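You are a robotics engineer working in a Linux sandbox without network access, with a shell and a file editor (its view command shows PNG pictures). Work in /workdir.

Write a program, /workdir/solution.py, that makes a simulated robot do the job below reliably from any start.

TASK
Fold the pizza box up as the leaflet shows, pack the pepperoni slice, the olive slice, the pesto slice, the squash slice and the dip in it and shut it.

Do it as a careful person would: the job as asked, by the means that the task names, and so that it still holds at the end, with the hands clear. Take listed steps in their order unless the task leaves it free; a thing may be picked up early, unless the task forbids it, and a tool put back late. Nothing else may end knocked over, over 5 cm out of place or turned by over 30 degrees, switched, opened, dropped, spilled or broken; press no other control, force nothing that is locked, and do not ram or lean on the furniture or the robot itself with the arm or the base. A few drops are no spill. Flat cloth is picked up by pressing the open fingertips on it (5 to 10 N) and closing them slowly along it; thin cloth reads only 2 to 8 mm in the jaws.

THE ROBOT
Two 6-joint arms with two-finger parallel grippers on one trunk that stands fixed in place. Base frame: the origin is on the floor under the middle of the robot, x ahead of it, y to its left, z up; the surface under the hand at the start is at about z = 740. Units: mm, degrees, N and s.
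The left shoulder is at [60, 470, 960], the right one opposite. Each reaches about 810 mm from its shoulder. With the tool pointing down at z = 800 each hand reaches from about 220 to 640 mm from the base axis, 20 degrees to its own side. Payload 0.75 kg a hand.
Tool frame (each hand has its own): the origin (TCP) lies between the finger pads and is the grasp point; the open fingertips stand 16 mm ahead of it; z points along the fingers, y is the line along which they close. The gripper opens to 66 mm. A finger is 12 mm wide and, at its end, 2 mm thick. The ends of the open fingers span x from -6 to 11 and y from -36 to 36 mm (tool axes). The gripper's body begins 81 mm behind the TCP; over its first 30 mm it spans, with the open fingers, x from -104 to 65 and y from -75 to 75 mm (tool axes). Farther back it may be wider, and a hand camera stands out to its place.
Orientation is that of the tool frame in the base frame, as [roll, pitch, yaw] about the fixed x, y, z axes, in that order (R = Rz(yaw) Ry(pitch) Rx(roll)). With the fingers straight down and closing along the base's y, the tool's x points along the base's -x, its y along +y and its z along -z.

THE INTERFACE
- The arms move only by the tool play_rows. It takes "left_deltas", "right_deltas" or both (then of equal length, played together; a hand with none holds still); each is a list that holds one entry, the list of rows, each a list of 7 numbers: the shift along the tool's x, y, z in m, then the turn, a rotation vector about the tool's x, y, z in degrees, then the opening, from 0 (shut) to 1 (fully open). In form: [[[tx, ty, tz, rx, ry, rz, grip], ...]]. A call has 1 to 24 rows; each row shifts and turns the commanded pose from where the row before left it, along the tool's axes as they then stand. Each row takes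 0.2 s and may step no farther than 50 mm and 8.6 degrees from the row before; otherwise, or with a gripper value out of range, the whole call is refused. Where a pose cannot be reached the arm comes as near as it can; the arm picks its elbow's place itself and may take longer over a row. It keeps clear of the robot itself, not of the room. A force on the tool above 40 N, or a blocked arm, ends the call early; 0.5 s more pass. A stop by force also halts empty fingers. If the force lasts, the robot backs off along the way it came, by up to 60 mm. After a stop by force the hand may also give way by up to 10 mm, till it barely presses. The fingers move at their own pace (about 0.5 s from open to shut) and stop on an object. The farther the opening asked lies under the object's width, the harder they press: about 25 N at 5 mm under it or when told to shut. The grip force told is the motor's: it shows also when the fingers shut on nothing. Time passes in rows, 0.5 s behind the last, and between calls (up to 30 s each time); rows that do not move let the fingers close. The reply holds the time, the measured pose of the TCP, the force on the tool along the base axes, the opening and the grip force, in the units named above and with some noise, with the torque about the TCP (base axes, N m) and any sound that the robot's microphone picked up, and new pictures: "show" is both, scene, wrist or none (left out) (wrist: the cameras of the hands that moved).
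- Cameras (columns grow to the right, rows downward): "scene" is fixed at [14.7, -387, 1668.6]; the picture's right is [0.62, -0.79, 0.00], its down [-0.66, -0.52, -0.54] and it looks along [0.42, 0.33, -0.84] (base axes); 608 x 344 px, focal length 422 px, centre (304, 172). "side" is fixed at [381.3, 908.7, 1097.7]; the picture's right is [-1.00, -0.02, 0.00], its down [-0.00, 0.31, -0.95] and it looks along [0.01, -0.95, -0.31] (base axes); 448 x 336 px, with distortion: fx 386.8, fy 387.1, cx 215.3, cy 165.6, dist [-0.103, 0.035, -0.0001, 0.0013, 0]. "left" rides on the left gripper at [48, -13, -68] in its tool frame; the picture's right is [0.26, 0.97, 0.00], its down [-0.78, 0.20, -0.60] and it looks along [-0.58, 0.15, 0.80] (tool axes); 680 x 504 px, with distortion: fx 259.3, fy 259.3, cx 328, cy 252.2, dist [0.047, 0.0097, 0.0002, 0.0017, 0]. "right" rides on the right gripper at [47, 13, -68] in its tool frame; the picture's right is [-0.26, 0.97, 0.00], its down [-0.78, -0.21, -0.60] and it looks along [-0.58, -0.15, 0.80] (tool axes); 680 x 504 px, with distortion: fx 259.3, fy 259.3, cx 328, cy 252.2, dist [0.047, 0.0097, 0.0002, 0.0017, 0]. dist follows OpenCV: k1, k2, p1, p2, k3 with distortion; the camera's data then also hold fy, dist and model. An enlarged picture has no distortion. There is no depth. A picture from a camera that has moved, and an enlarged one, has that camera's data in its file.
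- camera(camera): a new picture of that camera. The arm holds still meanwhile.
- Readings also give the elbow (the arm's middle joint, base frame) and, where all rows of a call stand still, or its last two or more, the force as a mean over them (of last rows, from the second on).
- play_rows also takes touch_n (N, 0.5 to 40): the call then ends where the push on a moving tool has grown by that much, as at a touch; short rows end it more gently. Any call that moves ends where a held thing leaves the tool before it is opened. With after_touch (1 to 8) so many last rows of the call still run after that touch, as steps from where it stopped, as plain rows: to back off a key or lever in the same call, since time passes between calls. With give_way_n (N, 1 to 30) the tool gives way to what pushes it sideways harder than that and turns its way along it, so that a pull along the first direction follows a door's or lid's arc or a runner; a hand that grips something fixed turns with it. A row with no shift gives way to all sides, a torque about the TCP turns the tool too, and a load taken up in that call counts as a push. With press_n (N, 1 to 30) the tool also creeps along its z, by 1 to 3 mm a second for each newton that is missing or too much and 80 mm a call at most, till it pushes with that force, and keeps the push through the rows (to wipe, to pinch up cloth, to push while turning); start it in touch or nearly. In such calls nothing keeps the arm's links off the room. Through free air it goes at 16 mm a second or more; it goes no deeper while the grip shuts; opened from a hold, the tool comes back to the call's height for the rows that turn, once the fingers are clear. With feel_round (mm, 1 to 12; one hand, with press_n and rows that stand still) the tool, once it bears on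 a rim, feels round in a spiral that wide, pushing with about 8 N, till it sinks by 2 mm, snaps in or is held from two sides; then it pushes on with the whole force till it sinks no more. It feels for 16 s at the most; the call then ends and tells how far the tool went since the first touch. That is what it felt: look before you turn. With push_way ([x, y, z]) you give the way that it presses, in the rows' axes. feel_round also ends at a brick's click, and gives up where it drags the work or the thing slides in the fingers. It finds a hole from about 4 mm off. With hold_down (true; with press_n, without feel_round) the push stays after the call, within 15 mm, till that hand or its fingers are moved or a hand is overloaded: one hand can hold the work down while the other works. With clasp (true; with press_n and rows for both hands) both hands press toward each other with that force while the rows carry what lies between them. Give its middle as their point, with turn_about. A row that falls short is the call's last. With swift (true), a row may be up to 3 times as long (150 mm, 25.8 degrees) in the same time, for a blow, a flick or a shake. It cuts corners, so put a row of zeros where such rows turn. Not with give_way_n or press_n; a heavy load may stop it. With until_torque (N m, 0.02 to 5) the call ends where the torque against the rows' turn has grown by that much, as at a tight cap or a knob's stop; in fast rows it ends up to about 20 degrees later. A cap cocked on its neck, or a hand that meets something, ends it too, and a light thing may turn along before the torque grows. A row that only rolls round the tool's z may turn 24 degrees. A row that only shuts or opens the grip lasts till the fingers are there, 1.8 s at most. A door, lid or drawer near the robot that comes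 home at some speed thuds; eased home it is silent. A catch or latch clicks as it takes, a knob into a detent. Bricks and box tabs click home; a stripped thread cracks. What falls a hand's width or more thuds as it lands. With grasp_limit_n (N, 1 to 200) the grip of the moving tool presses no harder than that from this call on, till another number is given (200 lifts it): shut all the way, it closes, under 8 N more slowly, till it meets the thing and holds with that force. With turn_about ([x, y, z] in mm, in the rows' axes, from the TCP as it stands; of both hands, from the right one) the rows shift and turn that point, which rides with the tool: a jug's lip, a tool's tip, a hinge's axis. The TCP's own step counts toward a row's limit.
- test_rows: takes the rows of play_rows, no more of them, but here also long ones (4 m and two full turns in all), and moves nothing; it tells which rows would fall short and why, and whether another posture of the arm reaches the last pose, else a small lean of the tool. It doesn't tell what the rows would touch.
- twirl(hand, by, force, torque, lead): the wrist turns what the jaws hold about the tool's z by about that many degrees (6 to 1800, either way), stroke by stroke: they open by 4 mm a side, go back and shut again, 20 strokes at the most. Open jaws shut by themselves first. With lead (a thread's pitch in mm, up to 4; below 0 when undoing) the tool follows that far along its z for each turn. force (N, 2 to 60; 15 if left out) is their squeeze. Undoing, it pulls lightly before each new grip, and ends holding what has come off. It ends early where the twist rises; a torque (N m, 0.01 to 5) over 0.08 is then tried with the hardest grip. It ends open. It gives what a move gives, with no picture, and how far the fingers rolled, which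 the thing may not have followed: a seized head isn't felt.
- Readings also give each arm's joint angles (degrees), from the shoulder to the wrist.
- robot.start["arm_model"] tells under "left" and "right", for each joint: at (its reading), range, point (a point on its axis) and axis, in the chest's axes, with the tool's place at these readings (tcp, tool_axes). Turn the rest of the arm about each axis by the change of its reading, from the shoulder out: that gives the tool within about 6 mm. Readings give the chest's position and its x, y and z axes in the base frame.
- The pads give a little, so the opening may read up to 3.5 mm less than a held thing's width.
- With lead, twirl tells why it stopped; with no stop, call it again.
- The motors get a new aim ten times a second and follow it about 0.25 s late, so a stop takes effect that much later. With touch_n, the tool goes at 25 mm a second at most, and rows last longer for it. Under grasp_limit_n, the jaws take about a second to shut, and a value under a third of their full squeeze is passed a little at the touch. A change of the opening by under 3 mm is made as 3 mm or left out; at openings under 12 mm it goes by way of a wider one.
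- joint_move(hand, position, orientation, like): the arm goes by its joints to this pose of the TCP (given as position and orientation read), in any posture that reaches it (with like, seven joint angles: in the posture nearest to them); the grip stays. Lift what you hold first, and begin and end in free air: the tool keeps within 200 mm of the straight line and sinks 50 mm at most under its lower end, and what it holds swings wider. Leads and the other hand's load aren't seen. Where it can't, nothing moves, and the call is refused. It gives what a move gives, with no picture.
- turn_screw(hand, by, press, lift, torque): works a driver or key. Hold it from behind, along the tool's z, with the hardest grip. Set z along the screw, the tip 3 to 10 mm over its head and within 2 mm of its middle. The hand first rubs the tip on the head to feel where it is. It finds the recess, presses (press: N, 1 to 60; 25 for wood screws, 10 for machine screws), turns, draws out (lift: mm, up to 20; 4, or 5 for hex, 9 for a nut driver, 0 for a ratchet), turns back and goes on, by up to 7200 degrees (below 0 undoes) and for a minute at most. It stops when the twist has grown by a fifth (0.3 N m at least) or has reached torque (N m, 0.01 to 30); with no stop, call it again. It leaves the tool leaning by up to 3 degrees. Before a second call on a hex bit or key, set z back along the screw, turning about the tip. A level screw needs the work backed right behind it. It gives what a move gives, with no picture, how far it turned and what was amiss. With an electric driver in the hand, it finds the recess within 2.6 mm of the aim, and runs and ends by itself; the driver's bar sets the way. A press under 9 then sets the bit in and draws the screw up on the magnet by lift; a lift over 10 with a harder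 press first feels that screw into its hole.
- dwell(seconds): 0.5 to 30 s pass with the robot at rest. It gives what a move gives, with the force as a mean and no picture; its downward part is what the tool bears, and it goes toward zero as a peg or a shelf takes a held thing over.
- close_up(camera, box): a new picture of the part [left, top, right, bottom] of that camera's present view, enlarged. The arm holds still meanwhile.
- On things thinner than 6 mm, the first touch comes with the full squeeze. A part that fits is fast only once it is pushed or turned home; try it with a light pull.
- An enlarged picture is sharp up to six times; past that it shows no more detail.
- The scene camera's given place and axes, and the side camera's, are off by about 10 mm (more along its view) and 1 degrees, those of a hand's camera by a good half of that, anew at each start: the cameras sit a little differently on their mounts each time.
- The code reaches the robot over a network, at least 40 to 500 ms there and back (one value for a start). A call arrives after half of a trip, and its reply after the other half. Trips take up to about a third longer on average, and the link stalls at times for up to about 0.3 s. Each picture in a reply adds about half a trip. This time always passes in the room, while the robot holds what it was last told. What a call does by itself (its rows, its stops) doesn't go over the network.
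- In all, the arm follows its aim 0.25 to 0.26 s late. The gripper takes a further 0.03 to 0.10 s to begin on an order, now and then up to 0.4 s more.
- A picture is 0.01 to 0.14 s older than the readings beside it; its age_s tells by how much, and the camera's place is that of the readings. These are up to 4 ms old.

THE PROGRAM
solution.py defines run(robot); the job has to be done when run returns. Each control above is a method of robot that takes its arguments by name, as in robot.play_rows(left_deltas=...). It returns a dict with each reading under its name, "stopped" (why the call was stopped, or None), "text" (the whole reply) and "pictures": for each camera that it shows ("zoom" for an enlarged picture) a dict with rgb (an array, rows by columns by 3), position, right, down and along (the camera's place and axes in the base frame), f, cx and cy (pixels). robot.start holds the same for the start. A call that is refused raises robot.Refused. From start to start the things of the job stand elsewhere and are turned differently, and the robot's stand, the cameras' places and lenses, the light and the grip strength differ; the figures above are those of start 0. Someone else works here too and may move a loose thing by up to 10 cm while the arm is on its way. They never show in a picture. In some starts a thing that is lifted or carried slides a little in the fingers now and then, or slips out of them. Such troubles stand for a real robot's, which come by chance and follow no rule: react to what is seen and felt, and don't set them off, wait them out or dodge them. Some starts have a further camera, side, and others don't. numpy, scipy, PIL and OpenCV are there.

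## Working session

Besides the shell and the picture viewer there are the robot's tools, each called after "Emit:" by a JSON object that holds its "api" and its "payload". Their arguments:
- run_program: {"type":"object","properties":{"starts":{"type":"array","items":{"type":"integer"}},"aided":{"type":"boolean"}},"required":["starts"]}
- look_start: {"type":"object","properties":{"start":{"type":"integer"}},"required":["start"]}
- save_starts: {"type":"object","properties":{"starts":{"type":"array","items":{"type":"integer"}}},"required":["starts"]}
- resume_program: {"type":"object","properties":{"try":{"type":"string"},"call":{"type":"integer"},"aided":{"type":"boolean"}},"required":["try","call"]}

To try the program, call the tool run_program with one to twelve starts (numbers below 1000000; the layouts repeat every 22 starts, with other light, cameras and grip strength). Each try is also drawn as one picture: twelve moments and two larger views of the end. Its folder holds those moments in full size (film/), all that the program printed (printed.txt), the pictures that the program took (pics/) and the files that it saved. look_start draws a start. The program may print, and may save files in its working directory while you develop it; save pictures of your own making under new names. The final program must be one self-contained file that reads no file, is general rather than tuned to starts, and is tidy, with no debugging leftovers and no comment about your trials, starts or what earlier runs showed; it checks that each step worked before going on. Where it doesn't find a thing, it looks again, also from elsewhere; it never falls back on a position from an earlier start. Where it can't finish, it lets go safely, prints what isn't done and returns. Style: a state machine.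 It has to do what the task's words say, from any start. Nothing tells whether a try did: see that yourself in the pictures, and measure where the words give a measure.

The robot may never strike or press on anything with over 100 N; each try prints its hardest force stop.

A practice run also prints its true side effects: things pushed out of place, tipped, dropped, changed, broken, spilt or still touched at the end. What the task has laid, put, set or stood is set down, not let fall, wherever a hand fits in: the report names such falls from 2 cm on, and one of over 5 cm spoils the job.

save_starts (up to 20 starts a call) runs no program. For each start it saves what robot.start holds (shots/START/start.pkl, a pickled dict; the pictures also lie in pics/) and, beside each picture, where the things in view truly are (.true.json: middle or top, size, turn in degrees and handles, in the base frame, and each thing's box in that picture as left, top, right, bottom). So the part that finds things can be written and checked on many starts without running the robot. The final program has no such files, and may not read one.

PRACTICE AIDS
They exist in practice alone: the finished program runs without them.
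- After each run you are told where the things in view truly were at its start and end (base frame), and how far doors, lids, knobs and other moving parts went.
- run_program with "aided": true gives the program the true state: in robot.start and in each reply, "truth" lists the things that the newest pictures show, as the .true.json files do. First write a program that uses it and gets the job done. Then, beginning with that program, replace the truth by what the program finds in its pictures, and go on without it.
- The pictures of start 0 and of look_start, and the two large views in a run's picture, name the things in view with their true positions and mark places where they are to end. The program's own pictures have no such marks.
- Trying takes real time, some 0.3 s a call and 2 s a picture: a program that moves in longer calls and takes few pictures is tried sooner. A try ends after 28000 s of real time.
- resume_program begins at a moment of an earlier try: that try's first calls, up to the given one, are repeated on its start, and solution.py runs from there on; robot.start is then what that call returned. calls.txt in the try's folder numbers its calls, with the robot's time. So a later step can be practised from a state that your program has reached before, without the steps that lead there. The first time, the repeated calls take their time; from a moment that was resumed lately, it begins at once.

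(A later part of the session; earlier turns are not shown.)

```bash
cd /workdir; cat src/f_fold.py src/h_job.py
```

```text
# ----------------------------------------------------------------- folding

OUTER, INNER_FINGER = 1, -1
HOLD_N, PINCH_N = 18.0, 18.0
CREASE_STIFFNESS = 2.0  # N mm per degree, of a crease as long as the box


class Stance:
    """How a hand stands to a crease: x points out along the flat flap, y along the crease, z up."""

    def __init__(self, box, point, outward, facing, pitch=0.0):
        self.frame = box @ Frame(rot_z(outward), [*point, 0])
        facing = wrap(facing - outward)
        self.axes, self.outer = hand_axes(facing, facing + 180, pitch), -np.sign(facing)
        self.corner = 5 * abs(sin(pitch))

    def at(self, finger, x, z, roll=0.0, gap=OPEN, load=(0, 0, 0), y=0.0, jaw=None):
        """A waypoint for the outer or inner fingertip; a positive roll leans the hand outward."""
        return way(self.frame([x, y, z + self.corner]), self.frame.axes @ rot_y(roll) @ self.axes, gap,
                   finger * self.outer, self.frame.axes @ load, jaw)

    def tip(self, arm, finger):
        return self.frame.inverse(arm.tip(finger * self.outer)) - [0, 0, self.corner]


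def away(arm):
    """The facing that turns a hand's bulky side away from the other hand."""
    return -90.0 * arm.side


def pinch_up(rig, arm, stance, width, angle):
    """Lift a flat flap by its edge, against the other fingertip pressed down behind the crease.

    The outer fingertip starts on the table; the hand rolls its weight onto the inner one while it closes.
    """
    table, down = -CARD / 2, np.array([0, 0, -1.0])
    path = [stance.at(OUTER, width + 3.5, table, 3.5), stance.at(OUTER, width + 3.5, table, 3.5, load=4 * down),
            stance.at(OUTER, width, table, 3.5, load=4 * down), stance.at(OUTER, width, table, 3.5, load=PINCH_N * down)]
    for k in range(1, 8):
        roll, jaw = 3.5 - 0.55 * k, OPEN - 2.4 * k
        gap = max(jaw, 58)
        path.append(stance.at(OUTER, width - 1, max(table, CARD / 2 - gap * sin(roll)), roll, gap, PINCH_N * down, jaw=jaw))
    rig.move({arm: path}, step=6, rest=1, grasp_limit_n=10)
    NOTE("scan", arm, stance)
    back, gap = arm.gap - width, arm.gap
    if arm.squeeze > 3:
        path = []
        for fold in np.arange(4.0, angle + 1, 4.0):
            x, z = back + width * cos(fold), width * sin(fold)
            roll = -np.degrees(np.arctan2(z, x))
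            path.append(stance.at(INNER_FINGER, -back, CARD / 2, roll, np.hypot(x, z), 13 * down, jaw=gap - 10))
        rig.move({arm: path}, grasp_limit_n=5)
        NOTE("pinch", arm, stance)
    rig.move({arm: [stance.at(INNER_FINGER, -back, CARD / 2, roll, gap, jaw=arm.goal.jaw),
                    stance.at(INNER_FINGER, -back, 4, roll), stance.at(INNER_FINGER, -back, 35, roll / 2)]}, step=15, swing=8)


def push_arc(stance, width, roll, fold, loaded=True):
    """The waypoint at which the outer finger holds a flap at this angle."""
    face, radius = 82.0 - roll, width - 16
    along, normal = np.array([cos(fold), 0, sin(fold)]), np.array([-sin(fold), 0, cos(fold)])
    if fold < face:
        under = min((width * sin(fold) + CARD / 2) / sin(face), 4 + 12 * fold / face)
        tip, radius = width * along - under * np.array([cos(face), 0, sin(face)]), width
    else:
        tip = radius * along - CARD / 2 * normal
    load = CREASE_STIFFNESS * (0.4 * fold + 8) / radius * normal - 3 * max(0, 1 - fold / face) * along
    return stance.at(OUTER, tip[0], tip[2], roll, load=load * loaded)


def push_over(rig, arm, stance, width, roll, start, deepest, linger=0):
    """Get a fingertip under a raised flap and fold it over; returns how far it went."""
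    first = push_arc(stance, width, roll, start, loaded=False)
    x, _, z = stance.frame.inverse(first.contact) - [0, 0, stance.corner]
    on_table = np.array([0, 0, -3.0 * (z < 1)])
    outside = max(x, width * cos(start) - (width * sin(start) - z) * sin(roll)) + 10
    rig.move({arm: [stance.at(OUTER, outside, z + 30, roll)]}, step=30, swing=8)
    path = [stance.at(OUTER, outside, z, roll, load=on_table), stance.at(OUTER, x + 2, z, roll, load=on_table)]
    path += [push_arc(stance, width, roll, fold) for fold in np.linspace(start, deepest, int((deepest - start) / 8) + 2)]
    rig.move({arm: path}, step=8, rest=1)
    if linger:
        rig.take(rig.robot.dwell(seconds=linger))
    x, _, z = stance.tip(arm, OUTER)
    reached = np.degrees(np.arctan2(z, x)) + np.degrees(CARD / 2 / np.hypot(x, z))
    NOTE("over %.0f" % reached, arm, stance)
    path = [push_arc(stance, width, roll, fold, fold > 100) for fold in np.linspace(deepest, 80, 5)[1:]]
    rig.move({arm: path + [stance.at(OUTER, 20, width, roll), stance.at(OUTER, 25, width + 20, roll)]})
    return reached


def ear_point(end, fold, radius, off):
    """A point beside an ear, and the ear's outer normal; `end` is the sign of y toward which it sticks out."""
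    along, normal = np.array([-sin(fold), end * cos(fold), 0]), np.array([cos(fold), end * sin(fold), 0])
    return radius * along + off * normal, normal


def start_ear(rig, arm, stance, end, start):
    """Push an ear round with the outer fingertip, low down so that its wall stays upright."""
    def at(fold, clear=0.0, z=8.0):
        (x, y, _), normal = ear_point(end, fold, 42, clear + 1 + 5 * sin(fold))
        return stance.at(OUTER, x, z, 12, load=-normal * (clear == 0) * (0.4 * fold + 8) / 42, y=y)

    path = [at(start, 10, 65), at(start, 10)] + [at(fold) for fold in np.linspace(start, 115, 9)[1:]]
    for k in range(0, len(path), 2):
        rig.move({arm: path[k:k + 2]}, step=12)
        NOTE("ear1", arm, stance)
    rig.move({arm: [at(80, 1), at(50, 8), at(45, 8, 65)]}, step=20)


def wrap_ear(rig, arm, stance, end, start, final_gap, linger):
    """Sweep the inner finger round a half-folded ear, then squeeze the ear against its wall."""
    radius, height = 38.0, 22.0

    def at(fold, clear=0.0, z=height):
        (x, y, _), normal = ear_point(end, fold, radius, clear + np.interp(fold, [100, 165], [11, 1]))
        gap = np.clip(8 - x, 30 if fold < 100 else 16, OPEN)
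        return stance.at(INNER_FINGER, x, z, 0, gap, -normal * (clear == 0) * (0.4 * fold + 8) / radius, y)

    path = [at(start, 10, 70), at(start, 10)] + [at(fold) for fold in np.linspace(start, 150, 7)[1:]]
    for k in range(0, len(path), 2):
        rig.move({arm: path[k:k + 2]}, step=12)
        NOTE("ear2", arm, stance)
    rig.move({arm: [stance.at(OUTER, CARD / 2, height, 0, final_gap, y=-end * radius)]}, step=12, rest=int(linger * 5),
             grasp_limit_n=12)
    NOTE("ear", arm, stance)
    rig.move({arm: [at(135), at(110, 0.1), at(85, 2), at(75, 4), at(75, 4, 70)]}, step=15)


def raise_front(rig, arm, stance):
    """Wedge the outer finger under the inner wall's raised edge and stand the front wall up."""
    roll, table = 35, -CARD / 2
    rig.move({arm: [stance.at(OUTER, 118, 25, roll)]}, step=30, swing=8)
    path = [stance.at(OUTER, 118, table, roll, load=(0, 0, -3)), stance.at(OUTER, 100, table, roll, load=(0, 0, -3)),
            stance.at(OUTER, 85, 2, roll, load=(-1, 0, 0)), stance.at(OUTER, 50, 6, roll, load=(-1, 0, 1))]
    for fold in np.arange(20, 93, 12):
        normal = np.array([-sin(fold), 0, cos(fold)])
        path.append(stance.at(OUTER, 38 * cos(fold) + 1, 38 * sin(fold), np.interp(fold, [20, 92], [roll, 15]),
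                              load=CREASE_STIFFNESS * (0.4 * fold + 8) / 38 * normal))
    for k in range(0, len(path), 2):
        rig.move({arm: path[k:k + 2]}, step=8)
        NOTE("front", arm, stance)
    rig.move({arm: [stance.at(OUTER, 25, 30, 25), stance.at(OUTER, 50, 30, 30), stance.at(OUTER, 85, 70, 20),
                    stance.at(OUTER, 90, 115, 20)]})


def brace_wall(rig, arm, stance, force):
    """Press one fingertip on the floor and draw a side wall upright with the other."""
    roll, load = -6.5, (0, 0, -force)
    rig.travel({arm: stance.at(INNER_FINGER, -47, 62, roll)}, 85)
    rig.move({arm: [stance.at(INNER_FINGER, -49, 25, roll), stance.at(INNER_FINGER, -54, 5, roll),
                    stance.at(INNER_FINGER, -54, CARD / 2, roll), stance.at(INNER_FINGER, -54, CARD / 2, roll, load=load)]}, step=15)
    rig.move({arm: [stance.at(INNER_FINGER, -54, CARD / 2, roll, 55, load, jaw=46)]}, rest=4, grasp_limit_n=5)
    NOTE("brace", arm, stance)


def unbrace_wall(rig, arm, stance):
    rig.move({arm: [stance.at(INNER_FINGER, -54, CARD / 2, -6.5, 55), stance.at(INNER_FINGER, -54, 4, -6.5),
                    stance.at(INNER_FINGER, -49, 20, -3), stance.at(INNER_FINGER, -47, 70, 0)]})


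def crease_moment(fold):
    """What a crease as long as the box takes at this angle when it is first folded, in N mm."""
    return np.interp(fold, [0, 15, 40, 90], [0, 150, 150, 90])


def roll_inner_wall(rig, arm, box, start):
    """Roll the inner wall over with one fingertip while the other holds the near side wall upright."""
    def at(y, z, pitch, roll=22, holding=False, load=(0, 0)):
        stance = Stance(box, (-91.3, -95.7), 180, 90, -pitch)
        gap = 44.0 / cos(roll) if holding else OPEN
        return stance.at(INNER_FINGER, -43.3, z - stance.corner, roll, gap, (-2.5 * holding, -load[0], load[1]), -y, gap - 4 * holding)

    def rolling(front, top, inner, pitch, push=0.0, roll=22):
        angles = np.cumsum([front, top, inner])
        corner = np.sign(180 + pitch - angles[2])
        radius, normal = 9 + 5 * corner, np.array([sin(angles[2]), cos(angles[2])])
        point = [50.5, 5.8, radius] @ np.stack([-cos(angles), sin(angles)], 1) - CARD / 2 * normal
        force = push or crease_moment(max(top, 3) if inner < 25 else inner) / (radius + 5 * (inner < 25))
        return at(*(point - 5 * corner * np.array([cos(pitch), sin(pitch)])), pitch, roll, top > 40, force * normal)

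    outside = 50.5 * cos(start[0]) + 57 * cos(sum(start)) + 20
    stages = ((90, 8, 10, 18), (91, 20, 18, 15), (91, 38, 20, 15), (91, 48, 20, 15), (91, 65, 20, 20),
              (91, 75, 20, 25), (91, 85, 20, 25), (91, 95, 20, 28), (91, 100, 22, 35))
    path = [at(-outside, z, 18) for z in (115, 80)] + [rolling(*stage) for stage in stages]
    for k in range(len(path)):
        rig.move({arm: path[k:k + 1]}, step=10, grasp_limit_n=5)
        NOTE("wrap", arm, Stance(box, (-91.3, -95.7), 180, 90))
    rig.move({arm: [at(18, 35, -15), at(18, 90, 0)]}, step=15)


# ------------------------------------------------------------------ the job

BLANK_STATION = Frame(origin=[405, 70, FLOOR_Z])
BOX_STATION = Frame(origin=[395, -60, FLOOR_Z])
Flap = namedtuple("Flap", "point outward width facing pitch roll hold rest deepest station")
FLAPS = {
    "far side": Flap((91.3, 60), 0, 50.3, -90, (0, -18), 15, (-12, -55), 85, 141, (402, 70)),
    "near side": Flap((-91.3, 68), 180, 50.3, -90, (0, -8), 15, (12, -55), 85, 141, (422, 70)),
    "far wing": Flap((86.2, 285), 0, 44.1, -90, (0, -12), 15, (-15, 168), 90, 175, (398, -60)),
    "near wing": Flap((-86.2, 290), 180, 44.1, -90, (0, -4), 15, (0, 168), 90, 175, (412, -60)),
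    "lid flap": Flap((0, 329.5), 90, 43.0, 0, (0, 0), 25, (0, 168), 97, 178, (400, -60)),
}


class Job:
    """The steps of the job, with what is known of the box."""

    def __init__(self, robot):
        self.rig = Rig(robot)
        self.left, self.right = self.rig.left, self.rig.right
        scene = Picture(robot.start["pictures"]["scene"])
        self.place, self.angles = search_blank(scene), {}
        self.spring = 14.0

    # -- seeing

    def see(self, arm, guesses):
        """Update the box from a picture; `guesses` maps creases to the angles they may have.

        Returns the box's frame as this hand has to take it.
        """
        picture = self.rig.look(arm)
        loose = [name for name, panel in PANELS.items() if panel.parent in guesses]
        hinges = {**{name: 1.5 for name in self.angles}, **{name: 5.0 for name in loose}, **{name: 12.0 for name in guesses}}
        options = [{**self.angles, **dict(zip(guesses, angles))} for angles in product(*guesses.values())]
        fit = best_fit(fit_box(picture, self.place, angles, (0.3, 1.5), (3, 8), hinges, (24, 14, 8, 4, 3, 3))
                       for angles in options)
        SEEN(self, arm, picture, fit)
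        if not fit or len(fit.agree) < max(20, 0.35 * len(fit.expected)):
            raise Trouble("the box is not where it was")
        self.place, self.angles = fit.place, fit.angles
        return fit.seen

    # -- holding and moving the box

    def press_pose(self, arm, box, spot, height=0.0, load=(0, 0, 0)):
        facing, tilt = away(arm), 30.0 if arm is self.right else 20.0
        return way(box([*spot, CARD / 2 + 5 * sin(tilt) + height]), box.axes @ hand_axes(facing, -facing, tilt), load=load)

    def hold(self, arm, spot, force=HOLD_N):
        self.rig.travel({arm: self.press_pose(arm, self.place, spot, 60)})
        self.rig.move({arm: [self.press_pose(arm, self.place, spot, 6), self.press_pose(arm, self.place, spot),
                             self.press_pose(arm, self.place, spot, load=-force * UP)]}, step=15)
        NOTE("hold", arm)

    def let_go(self, arm):
        self.rig.move({arm: [raised(arm.goal, 0), raised(arm.goal, TABLE_Z + 70)]})

    def back_off(self, arm):
        self.let_go(arm)
        self.rig.move({arm: [way(arm.goal.tip + [0, -90 * arm.side, 30], arm.goal.axes)]}, step=40)

    def park(self, arm):
        self.rig.travel({arm: station(arm, *PARKED)})

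    def drag(self, arm, spot, goal):
        def there():
            return norm((goal.origin - self.place.origin) / [7, 15, 99]) < 1 and abs(goal.yaw - self.place.yaw) < 3

        for attempt in range(5):
            if attempt == 0 and there():
                return True
            self.rig.travel({arm: self.press_pose(arm, self.place, spot, 110)})
            self.see(arm, {})
            if there():
                return True
            shift = goal([*spot, 0]) - self.place([*spot, 0])
            self.hold(arm, spot, 10)
            load = 4.2 * shift / max(norm(shift), 10) - 10 * UP
            self.rig.move({arm: [self.press_pose(arm, self.place, spot, load=load), self.press_pose(arm, goal, spot, load=load)]},
                          step=10, swing=3, rest=1)
            axes = rot_z(self.place.yaw + wrap(Frame(arm.tcp.axes[:, [1, 0, 2]]).yaw - self.place.yaw, 180))
            self.place = Frame(axes, [*(arm.tip() - axes @ [*spot, 0])[:2], FLOOR_Z])
            self.rig.move({arm: [way(arm.tip() + UP * height, arm.goal.axes) for height in (0, 30)]})
        return False

    # -- steps

    def survey(self):
        rig, survey = self.rig, Survey([self.left, self.right], self.place)
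        rig.jump(self.right, station(self.right, *PARKED))
        rig.jump(self.left, station(self.left, *SURVEY[0]))
        for arm in (self.left, self.right):
            for view in SURVEY:
                rig.travel({arm: station(arm, *view)})
                survey.add(arm, arm.joints, rig.look(arm))
            self.park(arm)
        good = survey.finish()
        self.place = survey.place
        LOG(list(good.values()), self.left.offsets, self.right.offsets)
        return min(good.values()) >= 4

    def place_blank(self):
        return self.drag(self.left, (0, 60), BLANK_STATION)

    def fold_flap(self, name):
        rig, arm, flap = self.rig, self.left, FLAPS[name]

        def look(pitch, *angles):
            def stance(box):
                return Stance(box, flap.point, flap.outward, flap.facing, pitch)

            rig.travel({arm: stance(self.place).at(0, flap.width - 40, 80)}, 80)
            return stance(self.see(arm, {name: angles}))

        if not self.drag(self.left, (0, 60), Frame(origin=[*flap.station, FLOOR_Z])):
            return False
        for _ in range(4):
            near = look(flap.pitch[0], self.angles.get(name, 0) + 3)
            if self.angles[name] > 7:
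                break
            rig.travel({arm: near.at(OUTER, flap.width + 5, 15, 4)}, 0)
            rig.settle(arm)
            pinch_up(rig, arm, near, flap.width, 36)
        else:
            return False
        rig.travel({arm: Stance(self.place, flap.point, flap.outward, flap.facing, flap.pitch[1]).at(0, flap.width - 40, 80)}, 80)
        self.hold(self.right, flap.hold)
        near = look(flap.pitch[1], self.angles[name])
        for _ in range(3):
            start = self.angles[name]
            reached = push_over(rig, arm, near, flap.width, flap.roll, start, min(flap.deepest, flap.rest / 0.6 + self.spring), 8)
            near = look(flap.pitch[1], 0.6 * (reached - self.spring), start)
            if self.angles[name] > flap.rest - 5:
                break
        self.back_off(self.right)
        return self.angles[name] > flap.rest - 5

    def fold_ear(self, name):
        rig, side, end = self.rig, 1 if "far" in name else -1, 1 if "back" in name else -1
        arm, other = (self.left, self.right) if end > 0 else (self.right, self.left)

        def stance(box, height):
            u = 91.3 + height * cos(self.angles[PANELS[name].parent])
            return Stance(box, (side * u, end * 92.8), 90 - 90 * side, away(arm), 15 + 10 * (side > 0))

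        def look(*angles):
            rig.travel({arm: stance(self.place, 0).at(0, -25, 95)}, 80)
            return self.see(arm, {name: angles, PANELS[name].parent: [self.angles[PANELS[name].parent]]})

        if not other.goal.load.any():
            rig.travel({arm: stance(self.place, 0).at(0, -25, 95)}, 80)
            self.hold(other, (0, -end * 45))
        seen = look(self.angles.get(name, 0))
        if self.angles[name] < 35:
            start_ear(rig, arm, stance(seen, 8), end * side, self.angles[name])
            seen = look(55, self.angles[name])
        if self.angles[name] >= 35:
            wrap_ear(rig, arm, stance(seen, 22), end * side, self.angles[name], 15, 1)
            look(85, self.angles[name])
        return self.angles[name] > 78

    def front_stance(self, guesses):
        arm = self.right
        self.rig.travel({arm: Stance(self.place, (0, -95.7), -90, 0).at(0, 70, 125)}, 80)
        return Stance(self.see(arm, guesses), (0, -95.7), -90, 0)

    def raise_front_wall(self):
        rig, arm = self.rig, self.right
        near = self.front_stance({})
        for _ in range(4):
            if self.angles.get("inner wall", 0) + self.angles.get("wall top", 0) > 7:
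                break
            edge = Stance(near.frame, (53.4, 0), 0, 90, -18)
            rig.travel({arm: edge.at(OUTER, 51.9 + 5, 15, 4)}, 0)
            rig.settle(arm)
            pinch_up(rig, arm, edge, 51.9, 42)
            near = self.front_stance({"inner wall": [7], "wall top": [2]})
        else:
            return False
        raise_front(rig, arm, near)
        self.front_stance({"front wall": [45, 0], "inner wall": [8], "wall top": [3]})
        return self.angles["front wall"] > 30

    def brace(self):
        rig = self.rig
        self.let_go(self.left)
        rig.travel({self.left: Stance(self.place, (91.3, 52), 0, 90, 12).at(0, -25, 95)}, 80)
        brace_wall(rig, self.left, Stance(self.see(self.left, {}), (91.3, 52), 0, 90, 12), 24)
        return True

    def tuck_inner_wall(self):
        rig = self.rig
        rig.travel({self.right: Stance(self.place, (-91.3, -95.7), 180, 90, -18).at(0, -15, 125, 15, y=85)}, 80)
        roll_inner_wall(rig, self.right, self.see(self.right, {}), [self.angles[name] for name in ("front wall", "wall top", "inner wall")])
        self.front_stance({"front wall": [90, 50], "wall top": [90, 50], "inner wall": [90, 50]})
        return self.angles["front wall"] > 80

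    def swap(self):
        self.back_off(self.right)
        return True


STATES = {
    "survey": (Job.survey,),
    "near side": (Job.fold_flap, "near side"),
    "far side": (Job.fold_flap, "far side"),
    "far back ear": (Job.fold_ear, "far back ear"),
    "near back ear": (Job.fold_ear, "near back ear"),
    "swap": (Job.swap,),
    "far front ear": (Job.fold_ear, "far front ear"),
    "near front ear": (Job.fold_ear, "near front ear"),
    "front wall": (Job.raise_front_wall,),
    "brace": (Job.brace,),
    "inner wall": (Job.tuck_inner_wall,),
}
```

```bash
cd /workdir; cat src/b_pic.py src/c_box.py src/e_cal.py
```

```text
# ---------------------------------------------------------------- pictures

class Picture:
    """A camera's picture; `frame` places the camera (x right, y down, z ahead)."""

    def __init__(self, data, frame=None):
        self.rgb = cv2.GaussianBlur(np.asarray(data["rgb"], np.float32), (0, 0), 0.7)
        self.size = np.array(self.rgb.shape[1::-1])
        self.focal = np.array([data["f"], data.get("fy") or data["f"]])
        self.centre = np.array([data["cx"], data["cy"]]) - 0.5
        self.dist = np.zeros(5) if data.get("dist") is None else np.array(data["dist"], float)
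        u, _, v = np.linalg.svd(np.array([data["right"], data["down"], data["along"]], float).T)
        self.frame = frame or Frame(u @ v, data["position"])
        self.blocked = np.zeros(self.rgb.shape[:2], np.uint8)

    def block_fingers(self, mount, gap):
        """Mark where the camera's own hand hides the view."""
        for finger in (-1, 1):
            solid = [[x + slope_x * back, finger * (gap / 2 + y + slope_y * back), 17 - back]
                     for back in range(0, 70, 10) for x, slope_x in ((-4, -0.34), (9, 0.21))
                     for y, slope_y in ((-1, 0.09), (3, 0.41))]
            pixels = np.round(self.project(mount.inverse(solid))).astype(np.int32)
            cv2.fillConvexPoly(self.blocked, cv2.convexHull(pixels), 1)

    def project(self, points):
        """Pixels of points given in the camera's frame."""
        k1, k2, p1, p2, k3 = self.dist
        depth = np.maximum(points[..., 2], 1.0)
        x, y = np.clip(points[..., 0] / depth, -9, 9), np.clip(points[..., 1] / depth, -9, 9)
        r2 = np.minimum(x * x + y * y, 4.0)
        gain = 1 + r2 * (k1 + r2 * (k2 + r2 * k3))
        bent = [x * gain + 2 * p1 * x * y + p2 * (r2 + 2 * x * x), y * gain + p1 * (r2 + 2 * y * y) + 2 * p2 * x * y]
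        return np.stack(bent, -1) * self.focal + self.centre

    def pixels(self, points):
        return self.project(self.frame.inverse(points))

    def shows(self, pixels, margin=4):
        inside = np.all((pixels > margin) & (pixels < self.size - 1 - margin), -1)
        index = np.where(inside[..., None], pixels, 0).astype(int)
        return inside & (self.blocked[index[..., 1], index[..., 0]] == 0)

    def colours(self, pixels):
        return sample(self.rgb, pixels)


def sample(image, pixels):
    pixels = pixels.astype(np.float32)
    return cv2.remap(image, pixels[..., 0], pixels[..., 1], cv2.INTER_LINEAR, borderMode=cv2.BORDER_CONSTANT)


def strongest(score, offsets, spread):
    """Per row: the sub-pixel offset of the best score, favouring small offsets, and that score."""
    k = np.clip(np.argmax(score * np.exp(-0.5 * (offsets / spread)**2), 1), 1, len(offsets) - 2)
    a, b, c = (score[np.arange(len(k)), k + i] for i in (-1, 0, 1))
    return offsets[k] + (offsets[1] - offsets[0]) * np.clip(0.5 * (a - c) / (a - 2 * b + c - 1e-6), -1, 1), b


def robust_step(residual, x, spread, noise):
    """One Gauss-Newton step with a zero-mean prior; returns the new x and its information matrix."""
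    r = residual(x)
    jacobian = np.stack([(residual(x + 0.01 * e) - r) / 0.01 for e in np.eye(len(x))], 1)
    weight = 1 / (1 + (r / (2 * noise))**2) / (3 * noise**2)
    prior = np.diag(1 / np.asarray(spread, float)**2)
    information = jacobian.T @ (jacobian * weight[:, None]) + prior
    return x - np.linalg.solve(information, jacobian.T @ (weight * r) + prior @ x), information


def fingertip_edges():
    """Points on the open fingertips' outline, and its direction there, in the TCP frame."""
    back = np.arange(2.0, 27.0, 2.0)[:, None]
    edges = (([7.37, 35.0, 16.0], [0.21, 0.41, -1.0], back, 1), ([-2.5, 33.0, 16.0], [1.0, 0.0, 0.0], back[:8] / 2, 1),
             ([-2.5, 33.0, 16.0], [-0.34, 0.09, -1.0], back, -1))
    points, ways = [], []
    for finger in (-1, 1):
        for start, way, lengths, sense in edges:
            points.append((start + lengths * way) * [1, finger, 1])
            ways.append(np.ones_like(lengths) * way * [1, finger, 1] * sense * finger)
    return np.vstack(points), np.vstack(ways)


def fit_mount(pictures, mount):
    """Correct a hand camera's mount by its own open fingertips; returns the correction and its information."""
    points, ways = fingertip_edges()
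    picture = pictures[0]
    not_finger = np.mean([np.abs(p.rgb[..., 0] - p.rgb[..., 2]) + p.rgb.mean(-1) / 2 for p in pictures], 0)

    def outline(x, where=points):
        return picture.project(corrected(mount, x).inverse(where))

    def refine(x):
        for reach in (12, 8, 5, 3, 2):
            along = outline(x, points + 0.1 * ways) - outline(x)
            normal = along[:, ::-1] * [1, -1] / np.linalg.norm(along, axis=1)[:, None]
            offsets = np.arange(-reach - 2, reach + 2.1, 0.5)
            profile = sample(not_finger, outline(x)[:, None] + offsets[:, None] * normal[:, None])
            offset, strength = strongest(profile[:, 4:] - profile[:, :-4], offsets[2:-2], reach)
            edge = outline(x) + offset[:, None] * normal
            for _ in range(3):
                x, information = robust_step(lambda y: ((outline(y) - edge) * normal).sum(1)[strength > 4],
                                             x, [0.5] * 3 + [5] * 3, max(0.3, reach / 6))
        return strength[np.abs(offset) < 0.7].sum(), x, information

    starts = [np.array([0, 0, 0, dx, dy, 0.0]) for dx in (-8, 0, 8) for dy in (-7, 0, 7)]
    return max(map(refine, starts), key=lambda fit: fit[0])[1:]


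def corrected(frame, x):
    """The frame turned about its own origin by x[:3] and shifted by x[3:], both in its parent's axes."""
    return Frame(turn(x[:3]) @ frame.axes, frame.origin + x[3:6])


# ----------------------------------------------------------------- the box

CARD = 1.7
FLOOR_Z = TABLE_Z + CARD / 2
Panel = namedtuple("Panel", "parent pivot axis outline")


def both_halves(half):
    return half + other_half(half)


def other_half(outline):
    return [(-u, v) for u, v in reversed(outline)]


SIDE = [(91.3, -93.3), (141.6, -93.3), (141.6, 93.3), (91.3, 93.3)]
FRONT_EAR = [(93.8, -152.7), (130, -152.7), (140.3, -132), (140.3, -92.8), (93.8, -92.8)]
BACK_EAR = [(93.8, 92.8), (140.3, 92.8), (140.3, 130.5), (130.3, 150), (93.8, 150)]
WING = [(86.2, 152.3), (93, 153.5), (101, 158.5), (109, 166), (117, 176.5), (124, 188), (130.3, 200),
        (130.3, 307), (87.5, 323), (86.2, 323)]
INNER = [(33, -201), (35, -203.3), (66, -203.3), (68, -201), (85.5, -201), (88.7, -152)]
PANELS = {
    "floor": Panel(None, None, None, both_halves([(91.3, -95.7), (91.3, 95.7)])),
    "far side": Panel("floor", (91.3, 0), (0, -1), SIDE),
    "near side": Panel("floor", (-91.3, 0), (0, 1), other_half(SIDE)),
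    "far front ear": Panel("far side", (117, -92.8), (-1, 0), FRONT_EAR),
    "near front ear": Panel("near side", (-117, -92.8), (-1, 0), other_half(FRONT_EAR)),
    "far back ear": Panel("far side", (117, 92.8), (1, 0), BACK_EAR),
    "near back ear": Panel("near side", (-117, 92.8), (1, 0), other_half(BACK_EAR)),
    "front wall": Panel("floor", (0, -95.7), (-1, 0), both_halves([(92.3, -146.2), (92.3, -95.7)])),
    "wall top": Panel("front wall", (0, -146.2), (-1, 0), both_halves([(89, -152), (89, -146.2)])),
    "inner wall": Panel("wall top", (0, -152), (-1, 0), both_halves(INNER)),
    "back wall": Panel("floor", (0, 95.7), (1, 0), both_halves([(91.7, 95.7), (91.7, 146.5)])),
    "lid": Panel("back wall", (0, 146.5), (1, 0), both_halves([(87.5, 146.5), (87.5, 329.5)])),
    "far wing": Panel("lid", (86.2, 238), (0, -1), WING),
    "near wing": Panel("lid", (-86.2, 238), (0, 1), other_half(WING)),
    "lid flap": Panel("lid", (0, 329.5), (1, 0), both_halves([(82.3, 329.5), (71.3, 372.5)])),
}


def rim(outline, spacing=5.0):
    """Points round an outline, and the unit direction of the outline at each."""
    corners = np.array([(u, v, 0.0) for u, v in outline])
    points, ways = [], []
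    for a, b in zip(corners, np.roll(corners, -1, 0)):
        count = max(1, int(norm(b - a) / spacing))
        points.append(a + (b - a) * (np.arange(count)[:, None] + 0.5) / count)
        ways.append(np.tile((b - a) / norm(b - a), (count, 1)))
    return np.vstack(points), np.vstack(ways)


RIMS = {name: rim(panel.outline) for name, panel in PANELS.items()}
RIM_PANEL = np.concatenate([[name] * len(points) for name, (points, _) in RIMS.items()])


def panel_frames(angles):
    frames = {"floor": Frame()}
    for name, panel in PANELS.items():
        if panel.parent:
            axes, pivot = turn(np.array([*panel.axis, 0.0]) * angles.get(name, 0.0)), np.array([*panel.pivot, 0.0])
            frames[name] = frames[panel.parent] @ Frame(axes, pivot - axes @ pivot)
    return frames


def rim_points(angles, face=0.0, along=0.0):
    """All rim points in the box frame, moved toward the inner face and along the rim by these lengths."""
    frames = panel_frames(angles)
    face = np.broadcast_to(face, len(RIM_PANEL))
    return np.vstack([frames[name](points + along * ways + face[RIM_PANEL == name, None] * UP)
                      for name, (points, ways) in RIMS.items()])


def warmth(colours):
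    """Positive on card, negative on the table, near zero on the robot."""
    return (colours[..., 0] - colours[..., 2]) / (colours.sum(-1) + 30)


def card_mask(picture, view, angles):
    """Where the box covers the picture; `view` maps the box frame to the camera's."""
    mask = np.zeros(picture.size[::-1], np.uint8)
    for face in (-CARD / 2, CARD / 2):
        points = view(rim_points(angles, face))
        pixels = np.round(picture.project(points) * 8).astype(np.int32)
        for name in PANELS:
            chosen = (RIM_PANEL == name) & (points[:, 2] > 15)
            if chosen.sum() > 2:
                cv2.fillPoly(mask, [pixels[chosen]], 1, shift=3)
    return mask


def silhouette(picture, view, angles):
    """The rim points that lie on the box's outline in this view, their face and their outward normal."""
    middle = view(rim_points(angles))
    pixels = picture.project(middle)
    along = picture.project(view(rim_points(angles, along=0.5))) - pixels
    normal = along[:, ::-1] * [1, -1] / (np.linalg.norm(along, axis=1)[:, None] + 1e-9)
    thick = picture.project(view(rim_points(angles, CARD / 2))) - pixels
    half = np.abs((thick * normal).sum(1))[:, None]
    mask = card_mask(picture, view, angles).astype(np.float32)
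    covered = [sum(sample(mask, (pixels + sense * (half + d) * normal)[None])[0] for d in (2.5, 5)) > 0.3
               for sense in (1, -1)]
    normal *= np.where(covered[0], -1, 1)[:, None]
    chosen = (covered[0] != covered[1]) & picture.shows(pixels) & (middle[:, 2] > 30)
    return chosen, np.sign((thick * normal).sum(1)) * CARD / 2, normal


def card_edges(picture, pixels, normal, reach):
    """Search along each normal for card giving way to the table; returns offsets and where one was found."""
    offsets = np.arange(-reach - 4, reach + 4.1, 0.5)
    colours = picture.colours(pixels[:, None] + offsets[:, None] * normal[:, None])
    warm, red = warmth(colours), colours[..., 0] - colours[..., 2]
    plausible = (warm[:, :-16] > 0.06) & (warm[:, 16:] < -0.015) & (colours[:, 16:, 2] > 40)
    offset, strength = strongest((red[:, 6:-10] - red[:, 10:-6]) * plausible, offsets[8:-8], reach)
    return offset, strength > 6


Sighting = namedtuple("Sighting", "place seen angles information agree expected")


def fit_box(picture, place, angles, slack, drift=(0.01, 0.01), hinges=(), reaches=(14, 8, 4, 3, 3), guess=()):
    """Fit the box's outline to a picture.

    `slack` and `drift` give the doubt (degrees, mm) in the camera's pose and in the box's place on the
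    table; `hinges` maps the creases to be measured to the doubt in their angles.  `seen` in the result is
    the box's frame as this camera's hand must take it, with the hand's own small error folded in.
    """
    hinges = dict(hinges)
    spread = [slack[0]] * 3 + [slack[1]] * 3 + [drift[0], drift[1], drift[1]] + list(hinges.values())

    def state(x):
        moved = corrected(place, [0, 0, x[6], x[7], x[8], 0])
        folded = {**angles, **{name: angles.get(name, 0.0) + d for name, d in zip(hinges, x[9:])}}
        return moved, corrected(picture.frame, x).inverse @ moved, folded

    x = np.concatenate([guess, np.zeros(len(spread) - len(guess))])
    for reach in reaches:
        _, view, folded = state(x)
        chosen, face, normal = silhouette(picture, view, folded)
        if chosen.sum() < 8:
            return None
        fixed = rim_points(angles, face)

        def outline(y):
            _, view, folded = state(y)
            return picture.project(view(rim_points(folded, face) if hinges else fixed))[chosen]

        normal = normal[chosen]
        offset, found = card_edges(picture, outline(x), normal, reach)
        edge = outline(x) + offset[:, None] * normal
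        for _ in range(3):
            x, information = robust_step(lambda y: ((outline(y) - edge) * normal).sum(1)[found],
                                         x, spread, max(0.4, reach / 8))
    moved, view, folded = state(x)
    good = found & (np.abs(((outline(x) - edge) * normal).sum(1)) < 1.2)
    return Sighting(moved, picture.frame @ view, folded, information, RIM_PANEL[chosen][good], RIM_PANEL[chosen])


def best_fit(fits):
    return max(filter(None, fits), key=lambda s: len(s.agree) - 0.3 * len(s.expected), default=None)


def search_blank(picture):
    """The place on the table at which the flat blank best matches this picture."""
    cell, half = 5.0, 80
    xs, ys = np.arange(-150, 950, cell), np.arange(-560, 660, cell)
    ground = picture.frame.inverse(np.stack(np.broadcast_arrays(xs[None], ys[:, None], TABLE_Z), -1))
    pixels = picture.project(ground)
    warm = warmth(picture.colours(pixels)) * (picture.shows(pixels) & (ground[..., 2] > 50))
    evidence = (warm > 0.07) * 1.0 - (warm < -0.03) * 1.5
    best = (-np.inf, None)
    for yaw in range(-60, 61, 4):
        shape = np.zeros((2 * half + 1,) * 2, np.uint8)
        for panel in PANELS.values():
            corners = np.array(panel.outline) @ rot_z(yaw)[:2, :2].T / cell + half
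            cv2.fillPoly(shape, [np.round(corners).astype(np.int32)], 1)
        ring = cv2.dilate(shape, np.ones((13, 13), np.uint8)) - shape
        score = cv2.filter2D(evidence, -1, shape - 1.5 * ring, borderType=cv2.BORDER_CONSTANT)
        score[:, (xs < 230) | (xs > 620)] = score[np.abs(ys) > 220] = -np.inf
        row, column = np.unravel_index(np.argmax(score), score.shape)
        if score[row, column] > best[0]:
            best = score[row, column], Frame(rot_z(yaw), [xs[column], ys[row], FLOOR_Z])
    return best[1]


# ------------------------------------------------------------- calibration

# Left-hand views of the blank: x, y, height, facing, tilted toward, tilt.  The right hand's are mirrored.
SURVEY = ((290, 40, 290, 0, 0, 0), (330, 130, 110, -45, 150, 15), (420, 230, 130, -100, -30, 15),
          (320, 250, 140, -70, 60, 25), (480, 130, 100, -125, -50, 20), (400, 30, 120, 60, -80, 25))
PARKED = (330, 330, 200, -20, 0, 0)


def station(arm, x, y, height, facing, toward, tilt):
    mirror = -arm.side
    return way([x, mirror * y, TABLE_Z + height], hand_axes(mirror * facing, mirror * toward, tilt))


class Survey:
    """Views of the flat blank, which give the joints' offsets, the cameras' mounts and the blank's place."""

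    def __init__(self, arms, place):
        self.arms, self.views, self.rough, self.place = arms, [], place, place
        self.given = {arm: arm.mount for arm in arms}
        self.mounts = {arm: (np.zeros(6), np.diag(1 / np.square([0.5] * 3 + [5.0] * 3))) for arm in arms}
        self.x = np.zeros(3 + 12 * len(arms))

    def add(self, arm, joints, picture):
        self.views.append([arm, joints, picture, None])
        self.mounts[arm] = fit_mount([p for a, _, p, _ in self.views if a is arm], self.given[arm])
        self.match(self.views[-1], 4.0)
        self.solve()

    def match(self, view, doubt):
        arm, joints, picture, _ = view
        picture.frame = arm.chain(joints + arm.offsets)[0] @ arm.mount
        starts = [(self.place, guess) for guess in np.vstack([np.zeros(3), np.eye(3) * doubt, -np.eye(3) * doubt])]
        fit = best_fit(fit_box(picture, place, {}, (4, 15), reaches=(30, 20, 12, 8, 4, 3, 3), guess=guess)
                       for place, guess in starts + [(search_blank(picture), ())])
        view[3] = None
        if fit and len(fit.agree) > max(40, len(fit.expected) / 2):
            noise = np.linalg.inv(fit.information)[:6, :6] + np.diag(np.square([0.12] * 3 + [0.6] * 3))
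            view[3] = fit.seen.inverse @ picture.frame, np.linalg.cholesky(np.linalg.inv(noise)).T

    def unpack(self, x):
        own = {arm: x[3 + 12 * k:15 + 12 * k] for k, arm in enumerate(self.arms)}
        return own, corrected(self.rough, [0, 0, *x[:3], 0])

    def misfits(self, x):
        """How far each view lies from the model, in units of its own noise."""
        own, place = self.unpack(x)
        rows = []
        for arm, joints, _, (in_box, weight) in (view for view in self.views if view[3]):
            camera = arm.chain(joints + own[arm][:6])[0] @ corrected(self.given[arm], own[arm][6:])
            found = place @ in_box
            rows.append(weight @ np.concatenate([turn_of(camera.axes @ found.axes.T), camera.origin - found.origin]))
        return np.reshape(rows, (-1, 6))

    def solve(self):
        def residual(x, trust):
            terms = [x[:3] / [3, 20, 20], (self.misfits(x) * trust[:, None]).ravel()]
            for arm, y in self.unpack(x)[0].items():
                terms += [y[:6] / 2.5, np.linalg.cholesky(self.mounts[arm][1]).T @ (y[6:] - self.mounts[arm][0])]
            return np.concatenate(terms)

        for tolerance in (30, 6, 2, 2):
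            trust = 1 / np.sqrt(1 + np.mean(self.misfits(self.x)**2, 1) / tolerance**2)
            self.x = least_squares(residual, self.x, args=(trust,), method="lm", max_nfev=80).x
        own, self.place = self.unpack(self.x)
        for arm, y in own.items():
            arm.offsets, arm.mount = y[:6], corrected(self.given[arm], y[6:])
            arm.goal = arm.way_at(arm.wanted, arm.goal.jaw)

    def finish(self):
        """Match all views anew; returns how many of each arm's views agree with the result."""
        for view in self.views:
            self.match(view, 1.0)
        self.solve()
        good = np.mean(self.misfits(self.x)**2, 1) < 6
        owners = [view[0] for view in self.views if view[3]]
        return {arm: sum(ok for ok, owner in zip(good, owners) if owner is arm) for arm in self.arms}
```

```bash
cd /workdir/dev; cat build.py x_dev.py x_raw.py; ls; cat off.py
```

```text
# usage: build.py [run[:start]/call] [from=state] [until=state] [tries=n] [extra=file]
import sys,glob,os,base64
o=dict(a.split('=') for a in sys.argv[1:] if '=' in a); ck=''
for a in sys.argv[1:]:
    if '=' not in a:
        r,c=a.split('/'); r,*st=r.split(':'); f=glob.glob(f'/workdir/runs/{int(r):03d}_*'+(f'start{st[0]}' if st else '')+f'/ck{int(c):03d}.pkl')[0]; ck=base64.b64encode(open(f,'rb').read()).decode(); print(f)
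s=''.join(open(f'/workdir/src/{n}').read() for n in sorted(os.listdir('/workdir/src')) if n.endswith('.py') and n[0]<'z')
s+=open('/workdir/dev/x_dev.py').read()+f"\nCKPT={ck!r}; FROM={o.get('from')!r}; UNTIL={o.get('until')!r}; TRIES={o.get('tries',2)}\n"
if 'extra' in o: s+=open('/workdir/dev/'+o['extra']).read()
compile(s,'s','exec'); open('/workdir/solution.py','w').write(s)
import pickle, io, base64, zlib, time, traceback
np.set_printoptions(precision=1,suppress=True,linewidth=200)
TRUTH={}; DEV={'n':0,'t':0,'k':0}
LOGF=open('log.txt','w')
def LOG(*a): print('[%d]'%DEV['n'],*a,file=LOGF,flush=True)
def short(n): return n.replace('pizza box ','').replace('left','near').replace('right','far').replace('lid wing','wing')
def abbr(n): return ''.join(w[0] for w in n.split()) if ' ' in n else n
def tang(fresh=True): return ' '.join('%s=%.0f'%(abbr(n),t['now']) for n,t in TRUTH.items() if abs(t.get('now',0))>.6 and (not fresh or t['_n']==DEV['tn']))
def tbox():
    t=TRUTH.get('pizza box'); return (t['centre'][:2],t['yaw'],t['tilt']) if t else None
class Spy:
    def __init__(s,r): s.r=r; s.start=r.start; s.Refused=r.Refused; s.note(r.start)
    def note(s,r):
        if r.get('truth'): DEV['tn']=DEV['n']
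        for t in r.get('truth',[]): TRUTH[short(t['name'])]=dict(t,_n=DEV['n'])
        DEV.update({h:np.array(r[h+'_ft_force']).round() for h in('left','right') if h+'_ft_force' in r})
        DEV['t']=r.get('time_s',DEV['t']); DEV.setdefault('tn',0)
    def __getattr__(s,k):
        def f(**kw):
            r=getattr(s.r,k)(**kw); DEV['n']+=1; s.note(r)
            x=[l for l in r['text'].split('\n') if l and not l.startswith(('time_s','left_','right_','chest','left joints','right joints'))]
            if k=='play_rows' and x: LOG('  TEXT',x)
            return r
        return f
def NOTE(tag,arm,st=None):
    if st is None: LOG(' ',tag,arm.tip(),'miss',arm.tip()-arm.goal.tip,'gap',arm.gap,arm.squeeze,'F',DEV[arm.name],'|',tang()); return
    LOG(' ',tag,'o',st.tip(arm,1),'i',st.tip(arm,-1),'miss',st.frame.axes.T@(arm.tip()-arm.goal.tip),'gap',arm.gap,arm.squeeze,'F',DEV[arm.name],'|',tang())
def SEEN(job,arm,p,fit):
    DEV['k']+=1
    img=np.ascontiguousarray(p.rgb.clip(0,255).astype(np.uint8))
    pickle.dump((p.frame.axes,p.frame.origin,arm.mount.axes,arm.mount.origin,arm.gap,job.place.axes,job.place.origin,job.angles,{k:dict(v) for k,v in TRUTH.items()}),open('v%03d.pkl'%DEV['n'],'wb'))
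    if fit:
        pts=p.frame.inverse(fit.seen(rim_points(fit.angles)))
        for (x,y),z in zip(p.project(pts),pts[:,2]):
            if z>15 and abs(x)<2000 and abs(y)<2000: cv2.circle(img,(int(round(x)),int(round(y))),1,(0,255,0),-1)
        LOG(' see',arm.name[0],len(fit.agree),len(fit.expected),fit.place.origin[:2],'%.1f'%fit.place.yaw,' '.join('%s=%.0f'%(abbr(n),a) for n,a in fit.angles.items()),'| T',tbox(),tang())
    cv2.imwrite('v%03d.jpg'%DEV['n'],img[...,::-1])
class P(pickle.Pickler):
    def persistent_id(s,o):
        if isinstance(o,Spy): return 'robot'
        if isinstance(o,type) and globals().get(o.__name__) is o and o.__module__==Frame.__module__: return o.__name__
def run(robot):
    spy=Spy(robot); names=list(STATES)
    if CKPT:
        class U(pickle.Unpickler):
            def persistent_load(s,k): return spy if k=='robot' else globals()[k]
        job,state,DEV['n'],T=U(io.BytesIO(base64.b64decode(CKPT))).load(); TRUTH.update(T); i=names.index(FROM or state)
    else: job=Job(spy); i=0
    tries=0
    while i<len(names):
        n=names[i]; P(open('ck%03d.pkl'%DEV['n'],'wb')).dump((job,n,DEV['n'],TRUTH)); LOG('STATE',n,'t=%.0f'%DEV['t'])
        try: ok=STATES[n][0](job,*STATES[n][1:])
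        except Exception as e: LOG([(f.name,f.lineno) for f in traceback.extract_tb(e.__traceback__)],repr(e)[:200]); print('EXC',n,repr(e)[:200]); break
        LOG('END',n,ok,tang(False),tbox())
        if ok:
            i+=1; tries=0
            if n==UNTIL: break
        else:
            tries+=1
            if tries>=TRIES: print('FAILED',n); break
    if i<len(names): P(open('ck%03d.pkl'%DEV['n'],'wb')).dump((job,names[i],DEV['n'],TRUTH))
    LOG('lag',job.left.lag.T.round(2).tolist(),job.right.lag.T.round(2).tolist())
    print('calls',DEV['n'],tang(False))
def run(robot):
    spy=Spy(robot)
    def T(r):
        for t in r['truth']:
            if 'box' in t['name']: LOG({k:v for k,v in t.items() if k in('name','centre','now','size')})
    r=spy.camera(camera='scene'); cv2.imwrite('a.jpg',r['pictures']['scene']['rgb'][...,::-1]); T(r)
    r=spy.close_up(camera='right',box=[200,0,440,200]); cv2.imwrite('b.jpg',r['pictures']['zoom']['rgb'][...,::-1])
    r=spy.close_up(camera='right',box=[260,260,460,440]); cv2.imwrite('c.jpg',r['pictures']['zoom']['rgb'][...,::-1])
    r=spy.camera(camera='left'); cv2.imwrite('d.jpg',r['pictures']['left']['rgb'][...,::-1])
    LOG(tang(False))
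    try:
        r=spy.camera(camera='side'); cv2.imwrite('e.jpg',r['pictures']['side']['rgb'][...,::-1]); LOG(tang())
    except Exception as e: LOG(e)
an2.py
an3.py
an4.py
an5.py
an6.py
build.py
e1.py
e2.py
e3.py
e4.py
e5.py
e6.py
e7.py
ex.py
fing.py
kin.py
lib0.py
mock.py
mock_x.py
mont.py
mot.py
off.py
rect.py
t2.py
t3.py
t4.py
t5.py
t_cal.py
t_search.py
top.py
vis0.py
x_cal.py
x_dev.py
x_raw.py
import pickle,sys,glob,json,time
from PIL import Image
import os
exec(''.join(open(f'/workdir/src/{n}').read() for n in sorted(os.listdir('/workdir/src')) if n.endswith('.py') and n[0]<'z'))
np.set_printoptions(precision=1,suppress=True,linewidth=200)
def rundir(n,st=None): return glob.glob(f'/workdir/runs/{int(n):03d}_*'+(f'start{st}' if st is not None else ''))[0]
def picdata(f):
    d=json.load(open(f[:-4]+'.json')); d['rgb']=np.array(Image.open(f).convert('RGB')); return d
def start_of(n): return pickle.load(open(f'/workdir/shots/{n}/start.pkl','rb'))
def overlay(p,frame,angles={},col=(0,255,0),img=None):
    img=np.ascontiguousarray(p.rgb.clip(0,255).astype(np.uint8)) if img is None else img
    pts=p.frame.inverse(frame(rim_points(angles)))
    for (x,y),z in zip(p.project(pts),pts[:,2]):
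        if z>15 and abs(x)<2000 and abs(y)<2000: cv2.circle(img,(int(round(x)),int(round(y))),1,col,-1)
    return img
def sheet(ims,cols,w,fn='/tmp/m.png'):
    ims=[cv2.resize(im,(w,int(im.shape[0]*w/im.shape[1])),interpolation=cv2.INTER_AREA) for im in ims]
    h=max(i.shape[0] for i in ims); rows=(len(ims)+cols-1)//cols; W=np.zeros((rows*h,cols*w,3),np.uint8)
    for k,i in enumerate(ims): W[k//cols*h:k//cols*h+i.shape[0],k%cols*w:k%cols*w+w]=i
    Image.fromarray(W).save(fn)
```

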